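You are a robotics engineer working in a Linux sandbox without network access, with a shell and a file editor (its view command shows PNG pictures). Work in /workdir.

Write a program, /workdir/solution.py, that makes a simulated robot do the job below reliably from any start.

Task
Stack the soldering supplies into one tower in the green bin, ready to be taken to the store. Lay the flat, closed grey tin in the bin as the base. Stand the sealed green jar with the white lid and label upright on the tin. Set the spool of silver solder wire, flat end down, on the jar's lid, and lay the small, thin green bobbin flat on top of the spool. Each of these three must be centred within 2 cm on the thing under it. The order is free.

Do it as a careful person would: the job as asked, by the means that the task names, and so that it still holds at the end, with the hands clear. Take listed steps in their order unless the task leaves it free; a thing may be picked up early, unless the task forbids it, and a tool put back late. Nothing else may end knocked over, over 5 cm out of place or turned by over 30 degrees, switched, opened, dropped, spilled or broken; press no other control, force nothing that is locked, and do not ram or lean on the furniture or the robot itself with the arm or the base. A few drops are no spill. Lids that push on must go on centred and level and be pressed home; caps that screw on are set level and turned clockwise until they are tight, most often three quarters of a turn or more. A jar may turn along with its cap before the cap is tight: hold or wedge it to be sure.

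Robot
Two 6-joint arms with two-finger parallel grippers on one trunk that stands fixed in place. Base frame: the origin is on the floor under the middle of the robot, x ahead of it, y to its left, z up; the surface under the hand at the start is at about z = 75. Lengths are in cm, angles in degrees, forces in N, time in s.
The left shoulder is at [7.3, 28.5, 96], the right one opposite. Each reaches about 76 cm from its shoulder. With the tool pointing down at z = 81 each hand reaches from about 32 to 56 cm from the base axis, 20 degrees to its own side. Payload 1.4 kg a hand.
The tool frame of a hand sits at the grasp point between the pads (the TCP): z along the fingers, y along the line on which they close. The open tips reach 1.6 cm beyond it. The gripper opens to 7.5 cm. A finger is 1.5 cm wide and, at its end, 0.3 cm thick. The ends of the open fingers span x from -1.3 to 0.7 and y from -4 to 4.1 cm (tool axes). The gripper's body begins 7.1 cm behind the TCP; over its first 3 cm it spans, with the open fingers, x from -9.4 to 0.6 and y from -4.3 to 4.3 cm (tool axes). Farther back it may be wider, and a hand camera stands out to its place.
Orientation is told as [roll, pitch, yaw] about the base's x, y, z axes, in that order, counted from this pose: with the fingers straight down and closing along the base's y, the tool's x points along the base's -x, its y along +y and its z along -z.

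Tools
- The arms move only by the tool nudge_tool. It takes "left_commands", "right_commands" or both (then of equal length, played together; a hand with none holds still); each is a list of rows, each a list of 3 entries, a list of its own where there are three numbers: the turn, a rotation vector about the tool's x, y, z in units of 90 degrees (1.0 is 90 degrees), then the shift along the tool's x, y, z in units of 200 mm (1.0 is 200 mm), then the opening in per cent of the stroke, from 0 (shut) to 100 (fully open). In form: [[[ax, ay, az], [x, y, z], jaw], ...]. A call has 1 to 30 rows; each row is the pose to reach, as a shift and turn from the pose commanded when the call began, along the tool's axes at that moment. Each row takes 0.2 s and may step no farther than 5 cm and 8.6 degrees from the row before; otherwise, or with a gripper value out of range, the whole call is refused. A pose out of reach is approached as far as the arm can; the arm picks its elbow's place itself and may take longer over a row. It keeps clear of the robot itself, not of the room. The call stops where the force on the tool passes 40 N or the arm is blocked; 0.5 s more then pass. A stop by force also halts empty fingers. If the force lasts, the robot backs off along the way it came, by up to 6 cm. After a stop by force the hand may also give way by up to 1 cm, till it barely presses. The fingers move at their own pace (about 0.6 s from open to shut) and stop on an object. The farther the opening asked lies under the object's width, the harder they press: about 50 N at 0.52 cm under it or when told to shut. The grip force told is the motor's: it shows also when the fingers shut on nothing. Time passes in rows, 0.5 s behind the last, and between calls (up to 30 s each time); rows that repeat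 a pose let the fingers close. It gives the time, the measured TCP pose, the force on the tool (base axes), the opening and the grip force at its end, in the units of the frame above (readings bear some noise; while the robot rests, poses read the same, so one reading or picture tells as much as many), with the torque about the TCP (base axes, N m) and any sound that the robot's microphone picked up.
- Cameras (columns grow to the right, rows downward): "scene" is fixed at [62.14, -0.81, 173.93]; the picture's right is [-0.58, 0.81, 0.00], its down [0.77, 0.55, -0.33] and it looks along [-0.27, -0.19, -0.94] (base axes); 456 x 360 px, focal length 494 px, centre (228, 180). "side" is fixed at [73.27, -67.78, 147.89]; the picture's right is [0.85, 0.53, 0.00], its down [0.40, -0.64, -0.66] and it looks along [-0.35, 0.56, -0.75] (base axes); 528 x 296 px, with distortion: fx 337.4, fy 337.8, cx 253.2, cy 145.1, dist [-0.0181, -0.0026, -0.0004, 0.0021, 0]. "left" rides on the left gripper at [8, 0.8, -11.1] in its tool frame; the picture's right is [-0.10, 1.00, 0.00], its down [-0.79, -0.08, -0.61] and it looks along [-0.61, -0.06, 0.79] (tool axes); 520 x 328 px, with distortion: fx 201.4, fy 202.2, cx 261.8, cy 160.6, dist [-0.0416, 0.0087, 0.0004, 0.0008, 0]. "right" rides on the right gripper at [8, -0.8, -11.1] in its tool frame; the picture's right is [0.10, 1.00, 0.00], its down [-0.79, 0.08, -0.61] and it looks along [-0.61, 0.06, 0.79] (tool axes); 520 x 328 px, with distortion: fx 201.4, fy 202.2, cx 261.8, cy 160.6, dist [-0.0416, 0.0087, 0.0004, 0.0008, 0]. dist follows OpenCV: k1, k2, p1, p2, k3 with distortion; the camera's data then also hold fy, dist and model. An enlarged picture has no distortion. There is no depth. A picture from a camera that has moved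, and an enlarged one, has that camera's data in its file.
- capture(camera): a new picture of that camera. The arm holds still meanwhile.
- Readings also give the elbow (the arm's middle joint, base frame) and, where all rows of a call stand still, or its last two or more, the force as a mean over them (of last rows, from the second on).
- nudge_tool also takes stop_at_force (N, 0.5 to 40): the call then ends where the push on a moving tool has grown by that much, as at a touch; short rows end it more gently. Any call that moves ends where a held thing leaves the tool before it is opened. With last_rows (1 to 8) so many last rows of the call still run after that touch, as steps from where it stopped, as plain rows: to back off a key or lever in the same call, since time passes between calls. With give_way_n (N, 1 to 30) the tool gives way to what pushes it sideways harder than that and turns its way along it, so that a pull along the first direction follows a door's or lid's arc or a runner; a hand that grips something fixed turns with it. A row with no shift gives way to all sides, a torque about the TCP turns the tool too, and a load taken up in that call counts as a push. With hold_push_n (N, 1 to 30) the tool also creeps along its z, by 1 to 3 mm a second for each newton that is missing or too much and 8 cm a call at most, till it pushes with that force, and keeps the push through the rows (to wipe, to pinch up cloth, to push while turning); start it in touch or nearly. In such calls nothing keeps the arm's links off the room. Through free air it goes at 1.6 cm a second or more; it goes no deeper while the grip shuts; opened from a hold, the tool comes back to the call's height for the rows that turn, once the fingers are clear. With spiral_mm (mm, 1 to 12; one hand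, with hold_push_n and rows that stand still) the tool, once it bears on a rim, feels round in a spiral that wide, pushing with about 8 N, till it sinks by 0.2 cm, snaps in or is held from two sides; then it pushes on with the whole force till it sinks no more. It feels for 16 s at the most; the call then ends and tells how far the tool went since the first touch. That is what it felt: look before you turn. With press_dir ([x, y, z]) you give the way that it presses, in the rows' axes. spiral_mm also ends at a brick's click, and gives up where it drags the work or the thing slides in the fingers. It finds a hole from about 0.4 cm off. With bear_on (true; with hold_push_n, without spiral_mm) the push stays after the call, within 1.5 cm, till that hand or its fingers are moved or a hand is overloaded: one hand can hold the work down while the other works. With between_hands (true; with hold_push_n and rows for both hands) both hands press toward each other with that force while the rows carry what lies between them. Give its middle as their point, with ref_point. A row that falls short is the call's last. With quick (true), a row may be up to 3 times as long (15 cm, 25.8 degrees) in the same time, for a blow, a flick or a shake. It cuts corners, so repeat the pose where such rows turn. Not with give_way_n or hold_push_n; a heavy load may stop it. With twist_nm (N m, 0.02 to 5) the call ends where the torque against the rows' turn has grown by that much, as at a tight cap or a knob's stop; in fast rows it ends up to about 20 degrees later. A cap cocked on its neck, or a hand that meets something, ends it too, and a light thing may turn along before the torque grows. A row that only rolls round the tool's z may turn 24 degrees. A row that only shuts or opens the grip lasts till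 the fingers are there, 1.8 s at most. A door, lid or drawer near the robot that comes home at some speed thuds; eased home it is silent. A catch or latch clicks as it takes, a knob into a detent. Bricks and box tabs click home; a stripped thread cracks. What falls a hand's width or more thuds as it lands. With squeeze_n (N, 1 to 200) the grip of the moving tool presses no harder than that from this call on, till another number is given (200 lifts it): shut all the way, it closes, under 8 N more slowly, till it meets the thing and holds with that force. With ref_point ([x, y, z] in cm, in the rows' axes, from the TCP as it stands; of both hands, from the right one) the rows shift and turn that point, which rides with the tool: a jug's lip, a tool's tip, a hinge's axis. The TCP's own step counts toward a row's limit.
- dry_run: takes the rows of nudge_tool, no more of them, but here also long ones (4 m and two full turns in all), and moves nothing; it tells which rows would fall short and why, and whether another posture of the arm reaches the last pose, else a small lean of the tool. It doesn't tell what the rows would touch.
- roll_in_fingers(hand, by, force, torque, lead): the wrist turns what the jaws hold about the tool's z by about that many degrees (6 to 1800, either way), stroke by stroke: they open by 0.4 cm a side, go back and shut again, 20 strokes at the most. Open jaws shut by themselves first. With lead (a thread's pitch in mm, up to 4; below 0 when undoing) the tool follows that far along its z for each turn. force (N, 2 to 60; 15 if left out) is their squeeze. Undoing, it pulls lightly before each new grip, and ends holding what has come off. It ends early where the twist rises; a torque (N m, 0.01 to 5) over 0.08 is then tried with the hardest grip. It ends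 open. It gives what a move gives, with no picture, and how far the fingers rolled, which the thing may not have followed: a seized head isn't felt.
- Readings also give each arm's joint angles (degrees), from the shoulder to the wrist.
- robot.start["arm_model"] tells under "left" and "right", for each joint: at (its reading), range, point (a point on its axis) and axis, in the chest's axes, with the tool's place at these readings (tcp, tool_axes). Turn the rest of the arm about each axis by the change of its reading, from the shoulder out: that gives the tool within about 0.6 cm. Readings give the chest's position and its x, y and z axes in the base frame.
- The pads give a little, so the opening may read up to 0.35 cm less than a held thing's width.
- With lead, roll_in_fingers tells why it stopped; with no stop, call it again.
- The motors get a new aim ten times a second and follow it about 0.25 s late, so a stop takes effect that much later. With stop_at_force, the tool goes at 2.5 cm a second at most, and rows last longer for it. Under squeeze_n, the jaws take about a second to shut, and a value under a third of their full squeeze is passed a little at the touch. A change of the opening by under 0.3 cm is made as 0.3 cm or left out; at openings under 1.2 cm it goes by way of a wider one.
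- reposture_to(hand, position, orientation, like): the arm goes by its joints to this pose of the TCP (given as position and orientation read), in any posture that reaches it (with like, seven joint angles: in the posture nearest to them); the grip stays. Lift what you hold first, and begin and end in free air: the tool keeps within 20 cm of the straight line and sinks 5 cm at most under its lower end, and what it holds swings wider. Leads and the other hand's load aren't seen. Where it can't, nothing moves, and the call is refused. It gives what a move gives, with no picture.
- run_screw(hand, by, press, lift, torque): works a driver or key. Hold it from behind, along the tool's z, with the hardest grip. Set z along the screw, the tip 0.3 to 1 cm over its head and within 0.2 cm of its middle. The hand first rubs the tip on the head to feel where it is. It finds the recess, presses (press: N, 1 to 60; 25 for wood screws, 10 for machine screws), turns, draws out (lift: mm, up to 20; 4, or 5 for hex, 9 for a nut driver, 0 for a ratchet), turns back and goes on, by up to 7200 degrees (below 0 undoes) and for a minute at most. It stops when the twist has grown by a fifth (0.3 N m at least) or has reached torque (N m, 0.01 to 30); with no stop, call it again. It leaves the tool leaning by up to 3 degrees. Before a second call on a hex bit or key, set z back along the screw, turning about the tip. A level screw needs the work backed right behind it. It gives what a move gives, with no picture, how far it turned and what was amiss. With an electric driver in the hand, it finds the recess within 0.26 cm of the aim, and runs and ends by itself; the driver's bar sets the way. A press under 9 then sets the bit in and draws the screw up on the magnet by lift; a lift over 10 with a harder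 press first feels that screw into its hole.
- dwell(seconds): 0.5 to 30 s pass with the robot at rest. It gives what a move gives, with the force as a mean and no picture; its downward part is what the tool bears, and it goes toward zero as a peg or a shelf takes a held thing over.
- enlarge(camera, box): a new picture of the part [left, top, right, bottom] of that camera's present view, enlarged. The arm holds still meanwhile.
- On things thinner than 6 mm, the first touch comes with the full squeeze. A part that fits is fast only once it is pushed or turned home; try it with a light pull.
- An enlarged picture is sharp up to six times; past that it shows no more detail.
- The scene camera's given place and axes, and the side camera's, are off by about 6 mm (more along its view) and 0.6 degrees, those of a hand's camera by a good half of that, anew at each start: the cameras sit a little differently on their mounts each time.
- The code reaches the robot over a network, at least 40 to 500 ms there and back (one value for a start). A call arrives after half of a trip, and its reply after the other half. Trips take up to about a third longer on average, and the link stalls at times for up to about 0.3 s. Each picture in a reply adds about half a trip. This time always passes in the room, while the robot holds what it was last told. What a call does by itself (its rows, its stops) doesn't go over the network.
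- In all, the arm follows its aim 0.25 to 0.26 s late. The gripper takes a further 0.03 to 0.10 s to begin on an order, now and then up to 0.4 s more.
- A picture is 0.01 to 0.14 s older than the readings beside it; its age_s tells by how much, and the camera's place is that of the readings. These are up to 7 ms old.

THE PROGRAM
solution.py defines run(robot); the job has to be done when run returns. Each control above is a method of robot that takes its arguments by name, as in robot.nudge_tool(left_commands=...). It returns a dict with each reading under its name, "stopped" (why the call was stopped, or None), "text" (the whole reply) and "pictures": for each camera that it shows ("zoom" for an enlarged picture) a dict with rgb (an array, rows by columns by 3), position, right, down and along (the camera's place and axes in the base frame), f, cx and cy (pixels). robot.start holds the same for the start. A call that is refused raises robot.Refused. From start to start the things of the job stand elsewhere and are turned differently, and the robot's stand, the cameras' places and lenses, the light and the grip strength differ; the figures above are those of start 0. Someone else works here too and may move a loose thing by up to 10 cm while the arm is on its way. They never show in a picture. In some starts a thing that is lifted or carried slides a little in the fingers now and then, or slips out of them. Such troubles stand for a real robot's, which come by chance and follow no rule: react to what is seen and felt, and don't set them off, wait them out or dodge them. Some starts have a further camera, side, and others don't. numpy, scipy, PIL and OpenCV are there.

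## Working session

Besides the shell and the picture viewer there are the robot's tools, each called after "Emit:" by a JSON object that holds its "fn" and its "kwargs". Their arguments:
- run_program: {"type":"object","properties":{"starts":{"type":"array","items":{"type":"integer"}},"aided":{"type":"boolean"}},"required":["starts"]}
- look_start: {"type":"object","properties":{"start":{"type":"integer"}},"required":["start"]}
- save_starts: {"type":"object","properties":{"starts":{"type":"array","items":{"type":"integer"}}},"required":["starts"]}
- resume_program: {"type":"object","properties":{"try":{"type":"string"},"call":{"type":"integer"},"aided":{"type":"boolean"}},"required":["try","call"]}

Start 0 reads:
t: 0.0
left_position: [27.36, 0.83, 96.77]
left_orientation: [-0.2, -0.5, -0.2]
left_wrist_force: [0.2, 0.3, 0.1]
left_moment: [-0.02, 0.0, 0.01]
left_width: 7.49
left_finger_force: 0.1
left_joint angles: [48.7, 25.9, 0.0, 75.4, 78.3, 90.3, 48.5]
left_elbow: [14.9, 19.82, 119.81]
right_position: [30.05, -31.92, 101.96]
right_orientation: [0.4, -0.2, 0.5]
right_wrist_force: [0.0, 0.3, 0.8]
right_moment: [-0.02, 0.0, 0.01]
right_width: 7.49
right_finger_force: 0.0
right_joint angles: [-4.0, 3.2, 0.0, 92.2, 84.4, 89.6, -4.5]
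right_elbow: [9.5, -30.2, 122.41]
chest position: [-0.01, 0.01, 96.0]
chest axes: [[1.0, -0.0002, 0.0], [0.0002, 1.0, 0.0], [0.0, 0.0, 1.0]]
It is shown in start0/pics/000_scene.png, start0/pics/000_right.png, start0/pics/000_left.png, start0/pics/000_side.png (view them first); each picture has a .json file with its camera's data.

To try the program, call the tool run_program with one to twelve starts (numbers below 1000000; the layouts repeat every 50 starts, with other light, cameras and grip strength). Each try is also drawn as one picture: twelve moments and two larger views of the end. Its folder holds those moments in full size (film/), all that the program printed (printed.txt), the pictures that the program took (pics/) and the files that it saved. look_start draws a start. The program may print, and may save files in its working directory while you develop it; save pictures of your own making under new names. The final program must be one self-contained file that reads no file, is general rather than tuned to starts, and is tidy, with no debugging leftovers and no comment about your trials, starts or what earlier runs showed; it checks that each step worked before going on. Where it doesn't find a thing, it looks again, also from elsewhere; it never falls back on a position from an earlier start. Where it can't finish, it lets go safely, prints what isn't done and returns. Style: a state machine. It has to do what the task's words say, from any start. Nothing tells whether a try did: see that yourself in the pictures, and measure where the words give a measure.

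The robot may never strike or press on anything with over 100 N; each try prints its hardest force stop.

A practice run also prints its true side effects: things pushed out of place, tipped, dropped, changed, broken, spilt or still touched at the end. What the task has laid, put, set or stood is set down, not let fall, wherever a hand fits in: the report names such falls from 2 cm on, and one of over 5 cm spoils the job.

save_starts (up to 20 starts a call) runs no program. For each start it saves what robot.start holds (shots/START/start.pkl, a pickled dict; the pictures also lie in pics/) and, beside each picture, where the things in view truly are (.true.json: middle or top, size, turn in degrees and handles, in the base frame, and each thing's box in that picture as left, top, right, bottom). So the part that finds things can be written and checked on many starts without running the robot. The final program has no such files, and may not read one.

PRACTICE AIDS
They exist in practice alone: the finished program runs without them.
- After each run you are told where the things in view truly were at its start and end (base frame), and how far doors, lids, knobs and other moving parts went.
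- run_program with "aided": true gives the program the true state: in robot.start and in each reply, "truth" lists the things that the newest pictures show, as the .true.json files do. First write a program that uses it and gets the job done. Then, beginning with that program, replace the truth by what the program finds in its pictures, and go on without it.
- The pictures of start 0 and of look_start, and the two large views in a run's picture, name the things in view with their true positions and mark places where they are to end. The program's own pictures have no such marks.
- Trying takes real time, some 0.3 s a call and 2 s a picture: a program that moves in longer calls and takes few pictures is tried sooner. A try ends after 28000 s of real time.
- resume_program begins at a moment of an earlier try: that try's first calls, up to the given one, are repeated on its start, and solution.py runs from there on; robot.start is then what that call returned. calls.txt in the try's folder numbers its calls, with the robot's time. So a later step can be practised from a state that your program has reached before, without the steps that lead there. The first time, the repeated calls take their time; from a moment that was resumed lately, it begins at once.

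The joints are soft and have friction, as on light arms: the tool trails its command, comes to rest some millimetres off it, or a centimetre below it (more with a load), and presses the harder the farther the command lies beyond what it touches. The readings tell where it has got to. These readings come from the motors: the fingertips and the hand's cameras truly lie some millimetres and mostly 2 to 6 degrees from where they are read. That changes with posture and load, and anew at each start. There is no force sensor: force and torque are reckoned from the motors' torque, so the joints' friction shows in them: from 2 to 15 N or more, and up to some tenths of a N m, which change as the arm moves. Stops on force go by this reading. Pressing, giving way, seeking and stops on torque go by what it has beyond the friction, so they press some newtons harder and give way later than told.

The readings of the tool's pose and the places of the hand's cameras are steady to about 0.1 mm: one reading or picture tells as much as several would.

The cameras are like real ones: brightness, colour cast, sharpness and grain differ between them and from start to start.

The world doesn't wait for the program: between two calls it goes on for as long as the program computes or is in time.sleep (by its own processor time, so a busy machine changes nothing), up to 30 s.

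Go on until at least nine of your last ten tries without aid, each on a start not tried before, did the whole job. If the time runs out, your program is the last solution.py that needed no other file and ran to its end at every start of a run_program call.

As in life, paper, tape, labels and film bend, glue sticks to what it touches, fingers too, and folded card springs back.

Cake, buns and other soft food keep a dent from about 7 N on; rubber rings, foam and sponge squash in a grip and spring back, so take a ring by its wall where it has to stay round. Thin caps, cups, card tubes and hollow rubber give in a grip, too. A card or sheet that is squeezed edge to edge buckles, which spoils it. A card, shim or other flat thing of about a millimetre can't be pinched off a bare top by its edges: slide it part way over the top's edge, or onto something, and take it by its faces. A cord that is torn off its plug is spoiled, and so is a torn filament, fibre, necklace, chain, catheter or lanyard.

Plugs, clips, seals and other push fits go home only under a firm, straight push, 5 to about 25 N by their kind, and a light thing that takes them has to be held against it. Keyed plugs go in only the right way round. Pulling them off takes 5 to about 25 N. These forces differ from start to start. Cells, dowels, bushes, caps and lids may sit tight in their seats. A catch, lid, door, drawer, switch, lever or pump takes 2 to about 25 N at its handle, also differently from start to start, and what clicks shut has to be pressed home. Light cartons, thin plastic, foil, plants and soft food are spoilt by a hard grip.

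```bash
cd /workdir; ls -laR . | head -50; cat start0/pics/*.json; nproc; free -g; python3 -c "import cv2, numpy, scipy, sys; print(cv2.__version__, numpy.__version__, scipy.__version__, sys.version)"
```

```text
.:
total 16
drwxr-xr-x  4 agent agent 4096 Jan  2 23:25 .
drwxr-xr-x 22 root  root  4096 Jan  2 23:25 ..
drwxr-xr-x  2 agent agent 4096 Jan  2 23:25 pics
drwxr-xr-x  3 agent agent 4096 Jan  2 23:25 start0

./pics:
total 8
drwxr-xr-x 2 agent agent 4096 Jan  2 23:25 .
drwxr-xr-x 4 agent agent 4096 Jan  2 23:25 ..

./start0:
total 12
drwxr-xr-x 3 agent agent 4096 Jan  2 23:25 .
drwxr-xr-x 4 agent agent 4096 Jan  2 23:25 ..
drwxr-xr-x 2 agent agent 4096 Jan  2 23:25 pics

./start0/pics:
total 984
drwxr-xr-x 2 agent agent   4096 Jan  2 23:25 .
drwxr-xr-x 3 agent agent   4096 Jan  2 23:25 ..
-rw-r--r-- 1 agent agent    272 Jan  1  1970 000_left.json
-rw-r--r-- 1 agent agent 246131 Jan  1  1970 000_left.png
-rw-r--r-- 1 agent agent    271 Jan  1  1970 000_right.json
-rw-r--r-- 1 agent agent 234801 Jan  1  1970 000_right.png
-rw-r--r-- 1 agent agent    196 Jan  1  1970 000_scene.json
-rw-r--r-- 1 agent agent 231271 Jan  1  1970 000_scene.png
-rw-r--r-- 1 agent agent    276 Jan  1  1970 000_side.json
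-rw-r--r-- 1 agent agent 260050 Jan  1  1970 000_side.png
{"position": [19.13, 1.75, 107.71], "right": [0.1003, 0.995, -0.0014], "down": [0.7814, -0.0779, 0.6192], "along": [0.616, -0.0632, -0.7853], "f": 201.4, "cx": 261.8, "cy": 160.6, "fy": 202.2, "dist": [-0.0416, 0.0087, 0.0004, 0.0008, 0], "model": "radial", "age_s": 0.03}{"position": [21.86, -32.73, 113.02], "right": [-0.106, 0.9943, 0.007], "down": [0.7838, 0.0793, 0.616], "along": [0.6119, 0.0709, -0.7877], "f": 201.4, "cx": 261.8, "cy": 160.6, "fy": 202.2, "dist": [-0.0416, 0.0087, 0.0004, 0.0008, 0], "model": "radial", "age_s": 0.04}{"position": [62.14, -0.81, 173.93], "right": [-0.5831, 0.8124, 0.0], "down": [0.7659, 0.5497, -0.3334], "along": [-0.2709, -0.1944, -0.9428], "f": 494.5, "cx": 228.0, "cy": 180.0, "age_s": 0.052}{"position": [73.27, -67.78, 147.89], "right": [0.8462, 0.5329, 0.0], "down": [0.3999, -0.6351, -0.6609], "along": [-0.3522, 0.5592, -0.7505], "f": 337.4, "cx": 253.2, "cy": 145.1, "fy": 337.8, "dist": [-0.0181, -0.0026, -0.0004, 0.0021, 0], "model": "radial", "age_s": 0.032}2
               total        used        free      shared  buff/cache   available
Mem:               3           0           3           0           0           3
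Swap:              0           0           0
4.12.0 2.3.5 1.16.1 3.13.15 (main, Aug  5 2026, 12:25:43) [GCC 15.3.0]
```

View /workdir/start0/pics/000_scene.png

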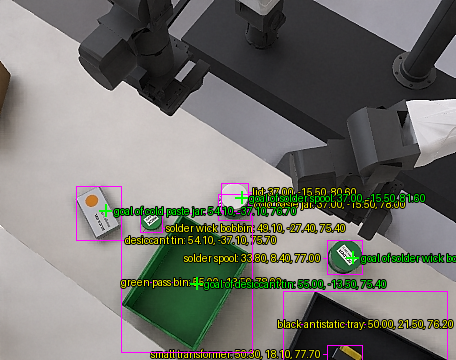

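View /workdir/start0/pics/000_right.png

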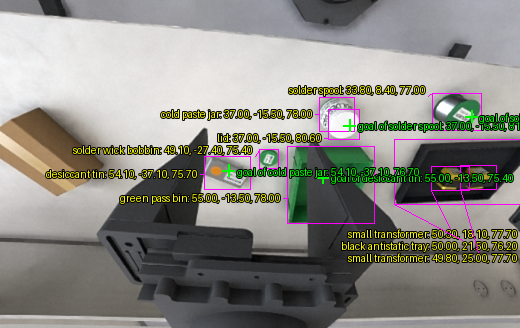

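View /workdir/start0/pics/000_left.png

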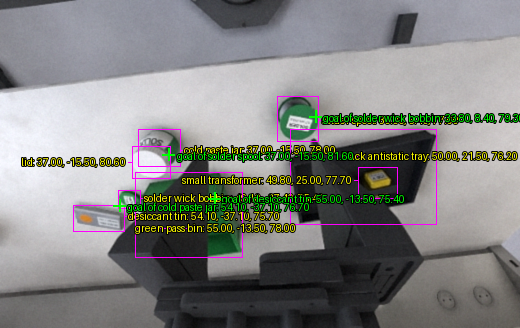

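View /workdir/start0/pics/000_side.png

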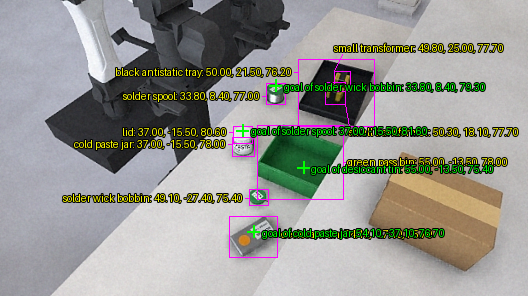

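Emit:
{"fn": "save_starts", "kwargs": {"starts": [0,1,2,3,4,5,6,7,8,9,10,11,12,13,14,15,16,17,18,19]}}

```text
shots/0: start.pkl, pics/000_scene.true.json, pics/000_right.true.json, pics/000_left.true.json, pics/000_side.true.json
shots/1: start.pkl, pics/000_scene.true.json, pics/000_right.true.json, pics/000_left.true.json, pics/000_side.true.json
shots/2: start.pkl, pics/000_scene.true.json, pics/000_right.true.json, pics/000_left.true.json, pics/000_side.true.json
shots/3: start.pkl, pics/000_scene.true.json, pics/000_right.true.json, pics/000_left.true.json, pics/000_side.true.json
shots/4: start.pkl, pics/000_scene.true.json, pics/000_right.true.json, pics/000_left.true.json, pics/000_side.true.json
shots/5: start.pkl, pics/000_scene.true.json, pics/000_right.true.json, pics/000_left.true.json, pics/000_side.true.json
shots/6: start.pkl, pics/000_scene.true.json, pics/000_right.true.json, pics/000_left.true.json, pics/000_side.true.json
shots/7: start.pkl, pics/000_scene.true.json, pics/000_right.true.json, pics/000_left.true.json, pics/000_side.true.json
shots/8: start.pkl, pics/000_scene.true.json, pics/000_right.true.json, pics/000_left.true.json, pics/000_side.true.json
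shots/9: start.pkl, pics/000_scene.true.json, pics/000_right.true.json, pics/000_left.true.json, pics/000_side.true.json
shots/10: start.pkl, pics/000_scene.true.json, pics/000_right.true.json, pics/000_left.true.json, pics/000_side.true.json
shots/11: start.pkl, pics/000_scene.true.json, pics/000_right.true.json, pics/000_left.true.json, pics/000_side.true.json
shots/12: start.pkl, pics/000_scene.true.json, pics/000_right.true.json, pics/000_left.true.json, pics/000_side.true.json
shots/13: start.pkl, pics/000_scene.true.json, pics/000_right.true.json, pics/000_left.true.json, pics/000_side.true.json
shots/14: start.pkl, pics/000_scene.true.json, pics/000_right.true.json, pics/000_left.true.json, pics/000_side.true.json
shots/15: start.pkl, pics/000_scene.true.json, pics/000_right.true.json, pics/000_left.true.json, pics/000_side.true.json
shots/16: start.pkl, pics/000_scene.true.json, pics/000_right.true.json, pics/000_left.true.json, pics/000_side.true.json
shots/17: start.pkl, pics/000_scene.true.json, pics/000_right.true.json, pics/000_left.true.json, pics/000_side.true.json
shots/18: start.pkl, pics/000_scene.true.json, pics/000_right.true.json, pics/000_left.true.json, pics/000_side.true.json
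shots/19: start.pkl, pics/000_scene.true.json, pics/000_right.true.json, pics/000_left.true.json, pics/000_side.true.json
```

```bash
cd /workdir; ls shots shots/0 shots/0/pics; cat shots/0/pics/*scene.true.json
```

```text
shots:
0
1
10
11
12
13
14
15
16
17
18
19
2
3
4
5
6
7
8
9

shots/0:
pics
start.pkl

shots/0/pics:
000_left.json
000_left.png
000_left.true.json
000_right.json
000_right.png
000_right.true.json
000_scene.json
000_scene.png
000_scene.true.json
000_side.json
000_side.png
000_side.true.json
{"time_s": 0.0, "things": [{"name": "desiccant tin", "centre": [54.1, -37.1, 75.7], "size": [10.0, 5.5, 1.4], "yaw": -114.0, "tilt": 0, "foot_top_z": [75.0, 76.4], "box": [76, 186, 121, 240]}, {"name": "green pass bin 901", "top": [55.0, -13.5, 75.4], "size": [13.6, 18.6], "yaw": -86.0}, {"name": "cold paste jar", "centre": [37.0, -15.5, 78.0], "size": [6.2, 6.2, 6.0], "yaw": -30.0, "tilt": 0, "foot_top_z": [75.0, 81.0], "box": [218, 194, 250, 220]}, {"name": "solder spool", "centre": [33.8, 8.4, 77.0], "size": [5.8, 5.8, 4.0], "yaw": -107.0, "tilt": 0, "foot_top_z": [75.0, 79.0], "box": [327, 240, 362, 274]}, {"name": "solder wick bobbin", "centre": [49.1, -27.4, 75.4], "size": [4.3, 4.3, 0.9], "yaw": -14.0, "tilt": 0, "foot_top_z": [75.0, 75.9], "box": [140, 209, 162, 232]}, {"name": "lid", "centre": [37.0, -15.5, 80.6], "size": [5.3, 5.2, 1.5], "yaw": -30.0, "tilt": 0, "foot_top_z": [79.8, 81.3], "box": [221, 183, 248, 211]}, {"name": "small transformer", "centre": [50.3, 18.1, 77.7], "size": [5.6, 4.6, 4.6], "yaw": -88.0, "tilt": 0, "foot_top_z": [75.4, 80.0], "box": [327, 345, 362, 360]}, {"name": "black antistatic tray", "centre": [50.0, 21.5, 76.2], "size": [26.8, 18.0, 2.5], "yaw": -83.0, "tilt": 0, "foot_top_z": [75.0, 77.5], "box": [283, 291, 447, 360]}, {"name":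 "green pass bin", "centre": [55.0, -13.5, 78.0], "size": [15.8, 20.0, 6.0], "yaw": -86.0, "tilt": 0, "foot_top_z": [75.0, 81.0], "box": [121, 213, 252, 352]}, {"name": "small transformer", "centre": [49.8, 25.0, 77.7], "size": [5.6, 4.6, 4.6], "yaw": -79.0, "tilt": 0, "foot_top_z": [75.4, 80.0]}]}
```

Emit:
{"fn": "save_starts", "kwargs": {"starts": [20,21,22,23,24,25,26,27,28,29,30,31,32,33,34,35,36,37,38,39]}}

```text
shots/20: start.pkl, pics/000_scene.true.json, pics/000_right.true.json, pics/000_left.true.json, pics/000_side.true.json
shots/21: start.pkl, pics/000_scene.true.json, pics/000_right.true.json, pics/000_left.true.json, pics/000_side.true.json
shots/22: start.pkl, pics/000_scene.true.json, pics/000_right.true.json, pics/000_left.true.json, pics/000_side.true.json
shots/23: start.pkl, pics/000_scene.true.json, pics/000_right.true.json, pics/000_left.true.json, pics/000_side.true.json
shots/24: start.pkl, pics/000_scene.true.json, pics/000_right.true.json, pics/000_left.true.json, pics/000_side.true.json
shots/25: start.pkl, pics/000_scene.true.json, pics/000_right.true.json, pics/000_left.true.json, pics/000_side.true.json
shots/26: start.pkl, pics/000_scene.true.json, pics/000_right.true.json, pics/000_left.true.json, pics/000_side.true.json
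shots/27: start.pkl, pics/000_scene.true.json, pics/000_right.true.json, pics/000_left.true.json, pics/000_side.true.json
shots/28: start.pkl, pics/000_scene.true.json, pics/000_right.true.json, pics/000_left.true.json, pics/000_side.true.json
shots/29: start.pkl, pics/000_scene.true.json, pics/000_right.true.json, pics/000_left.true.json, pics/000_side.true.json
shots/30: start.pkl, pics/000_scene.true.json, pics/000_right.true.json, pics/000_left.true.json, pics/000_side.true.json
shots/31: start.pkl, pics/000_scene.true.json, pics/000_right.true.json, pics/000_left.true.json, pics/000_side.true.json
shots/32: start.pkl, pics/000_scene.true.json, pics/000_right.true.json, pics/000_left.true.json, pics/000_side.true.json
shots/33: start.pkl, pics/000_scene.true.json, pics/000_right.true.json, pics/000_left.true.json, pics/000_side.true.json
shots/34: start.pkl, pics/000_scene.true.json, pics/000_right.true.json, pics/000_left.true.json, pics/000_side.true.json
shots/35: start.pkl, pics/000_scene.true.json, pics/000_right.true.json, pics/000_left.true.json, pics/000_side.true.json
shots/36: start.pkl, pics/000_scene.true.json, pics/000_right.true.json, pics/000_left.true.json, pics/000_side.true.json
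shots/37: start.pkl, pics/000_scene.true.json, pics/000_right.true.json, pics/000_left.true.json, pics/000_side.true.json
shots/38: start.pkl, pics/000_scene.true.json, pics/000_right.true.json, pics/000_left.true.json, pics/000_side.true.json
shots/39: start.pkl, pics/000_scene.true.json, pics/000_right.true.json, pics/000_left.true.json, pics/000_side.true.json
```

Emit:
{"fn": "save_starts", "kwargs": {"starts": [40,41,42,43,44,45,46,47,48,49]}}

```text
shots/40: start.pkl, pics/000_scene.true.json, pics/000_right.true.json, pics/000_left.true.json, pics/000_side.true.json
shots/41: start.pkl, pics/000_scene.true.json, pics/000_right.true.json, pics/000_left.true.json, pics/000_side.true.json
shots/42: start.pkl, pics/000_scene.true.json, pics/000_right.true.json, pics/000_left.true.json, pics/000_side.true.json
shots/43: start.pkl, pics/000_scene.true.json, pics/000_right.true.json, pics/000_left.true.json, pics/000_side.true.json
shots/44: start.pkl, pics/000_scene.true.json, pics/000_right.true.json, pics/000_left.true.json, pics/000_side.true.json
shots/45: start.pkl, pics/000_scene.true.json, pics/000_right.true.json, pics/000_left.true.json, pics/000_side.true.json
shots/46: start.pkl, pics/000_scene.true.json, pics/000_right.true.json, pics/000_left.true.json, pics/000_side.true.json
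shots/47: start.pkl, pics/000_scene.true.json, pics/000_right.true.json, pics/000_left.true.json, pics/000_side.true.json
shots/48: start.pkl, pics/000_scene.true.json, pics/000_right.true.json, pics/000_left.true.json, pics/000_side.true.json
shots/49: start.pkl, pics/000_scene.true.json, pics/000_right.true.json, pics/000_left.true.json, pics/000_side.true.json
```

```bash
cd /workdir; python3 -c "
import pickle
s=pickle.load(open('shots/0/start.pkl','rb'))
for k,v in s.items():
    if k=='pictures':
        for c,p in v.items(): print(c,{a:(b if a!='rgb' else b.shape) for a,b in p.items()})
    else: print(k,':',v)
"
```

```text
stopped : None
text : t: 0.0
left_position: [27.36, 0.83, 96.77]
left_orientation: [-0.2, -0.5, -0.2]
left_wrist_force: [0.2, 0.3, 0.1]
left_moment: [-0.02, 0.0, 0.01]
left_width: 7.49
left_finger_force: 0.1
left_joint angles: [48.7, 25.9, 0.0, 75.4, 78.3, 90.3, 48.5]
left_elbow: [14.9, 19.82, 119.81]
right_position: [30.05, -31.92, 101.96]
right_orientation: [0.4, -0.2, 0.5]
right_wrist_force: [0.0, 0.3, 0.8]
right_moment: [-0.02, 0.0, 0.01]
right_width: 7.49
right_finger_force: 0.0
right_joint angles: [-4.0, 3.2, 0.0, 92.2, 84.4, 89.6, -4.5]
right_elbow: [9.5, -30.2, 122.41]
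chest position: [-0.01, 0.01, 96.0]
chest axes: [[1.0, -0.0002, 0.0], [0.0002, 1.0, 0.0], [0.0, 0.0, 1.0]]
t : 0.0
left_position : [27.36, 0.83, 96.77]
left_orientation : [-0.2, -0.5, -0.2]
left_wrist_force : [0.2, 0.3, 0.1]
left_moment : [-0.02, 0.0, 0.01]
left_width : 7.49
left_finger_force : 0.1
left_joint angles : [48.7, 25.9, 0.0, 75.4, 78.3, 90.3, 48.5]
left_elbow : [14.9, 19.82, 119.81]
right_position : [30.05, -31.92, 101.96]
right_orientation : [0.4, -0.2, 0.5]
right_wrist_force : [0.0, 0.3, 0.8]
right_moment : [-0.02, 0.0, 0.01]
right_width : 7.49
right_finger_force : 0.0
right_joint angles : [-4.0, 3.2, 0.0, 92.2, 84.4, 89.6, -4.5]
right_elbow : [9.5, -30.2, 122.41]
chest position : [-0.01, 0.01, 96.0]
chest axes : [[1.0, -0.0002, 0.0], [0.0002, 1.0, 0.0], [0.0, 0.0, 1.0]]
scene {'position': array([ 62.14,  -0.81, 173.93]), 'right': array([-0.5831,  0.8124,  0.    ]), 'down': array([ 0.7659,  0.5497, -0.3334]), 'along': array([-0.2709, -0.1944, -0.9428]), 'f': 494.5, 'cx': 228.0, 'cy': 180.0, 'age_s': 0.052, 'rgb': (360, 456, 3)}
right {'position': array([ 21.86, -32.73, 113.02]), 'right': array([-0.106 ,  0.9943,  0.007 ]), 'down': array([0.7838, 0.0793, 0.616 ]), 'along': array([ 0.6119,  0.0709, -0.7877]), 'f': 201.4, 'cx': 261.8, 'cy': 160.6, 'fy': 202.2, 'dist': array([-0.0416,  0.0087,  0.0004,  0.0008,  0.    ]), 'model': 'radial', 'age_s': 0.04, 'rgb': (328, 520, 3)}
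left {'position': array([ 19.13,   1.75, 107.71]), 'right': array([ 0.1003,  0.995 , -0.0014]), 'down': array([ 0.7814, -0.0779,  0.6192]), 'along': array([ 0.616 , -0.0632, -0.7853]), 'f': 201.4, 'cx': 261.8, 'cy': 160.6, 'fy': 202.2, 'dist': array([-0.0416,  0.0087,  0.0004,  0.0008,  0.    ]), 'model': 'radial', 'age_s': 0.03, 'rgb': (328, 520, 3)}
side {'position': array([ 73.27, -67.78, 147.89]), 'right': array([0.8462, 0.5329, 0.    ]), 'down': array([ 0.3999, -0.6351, -0.6609]), 'along': array([-0.3522,  0.5592, -0.7505]), 'f': 337.4, 'cx': 253.2, 'cy': 145.1, 'fy': 337.8, 'dist': array([-0.0181, -0.0026, -0.0004,  0.0021,  0.    ]), 'model': 'radial', 'age_s': 0.032, 'rgb': (296, 528, 3)}
arm_model : {'left': {'at': [48.69, 25.89, 0.0, 75.4, 78.26, 90.27, 48.5], 'range': [[-148.0, 173.0], [-88.0, 118.0], [0.0, 0.0], [2.0, 175.0], [-88.0, 88.0], [2.0, 178.0], [-118.0, 118.0]], 'point': [[6.0, 30.0, -4.09], [7.32, 28.5, 0.0], [7.32, 28.5, 0.0], [14.93, 19.84, 23.75], [31.56, 0.91, 24.84], [34.21, -2.1, 17.47], [31.64, 0.86, 13.91]], 'axis': [[0.0, 0.0, -1.0], [0.7511, 0.6602, 0.0], [0.0, 0.0, 0.0], [0.7511, 0.6602, 0.0], [0.7511, 0.6602, 0.0], [0.6601, -0.7511, 0.008], [-0.0088, 0.0028, 1.0]], 'slides': [False, False, False, False, False, False, False], 'tcp': [27.35, 0.84, 0.77], 'tool_axes': [[-1.0, 0.0032, -0.0089], [0.0033, 1.0, -0.0028], [0.0088, -0.0028, -1.0]]}, 'right': {'at': [-3.98, 3.23, 0.0, 92.2, 84.36, 89.59, -4.45], 'range': [[-148.0, 173.0], [-88.0, 118.0], [0.0, 0.0], [2.0, 175.0], [-88.0, 88.0], [2.0, 178.0], [-118.0, 118.0]], 'point': [[6.0, -30.0, -4.09], [8.0, -30.14, 0.0], [8.0, -30.14, 0.0], [9.48, -30.24, 26.36], [34.38, -31.97, 30.01], [38.34, -32.25, 22.63], [34.42, -31.95, 19.08]], 'axis': [[0.0, 0.0, 1.0], [0.0694, 0.9976, 0.0], [0.0, 0.0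, 0.0], [0.0694, 0.9976, 0.0], [0.0694, 0.9976, 0.0], [-0.9976, 0.0694, -0.0037], [0.0042, 0.0068, -1.0]], 'slides': [False, False, False, False, False, False, False], 'tcp': [30.07, -31.9, 5.97], 'tool_axes': [[-1.0, -0.0083, -0.0043], [-0.0083, 0.9999, 0.0068], [0.0042, 0.0068, -1.0]]}}
```

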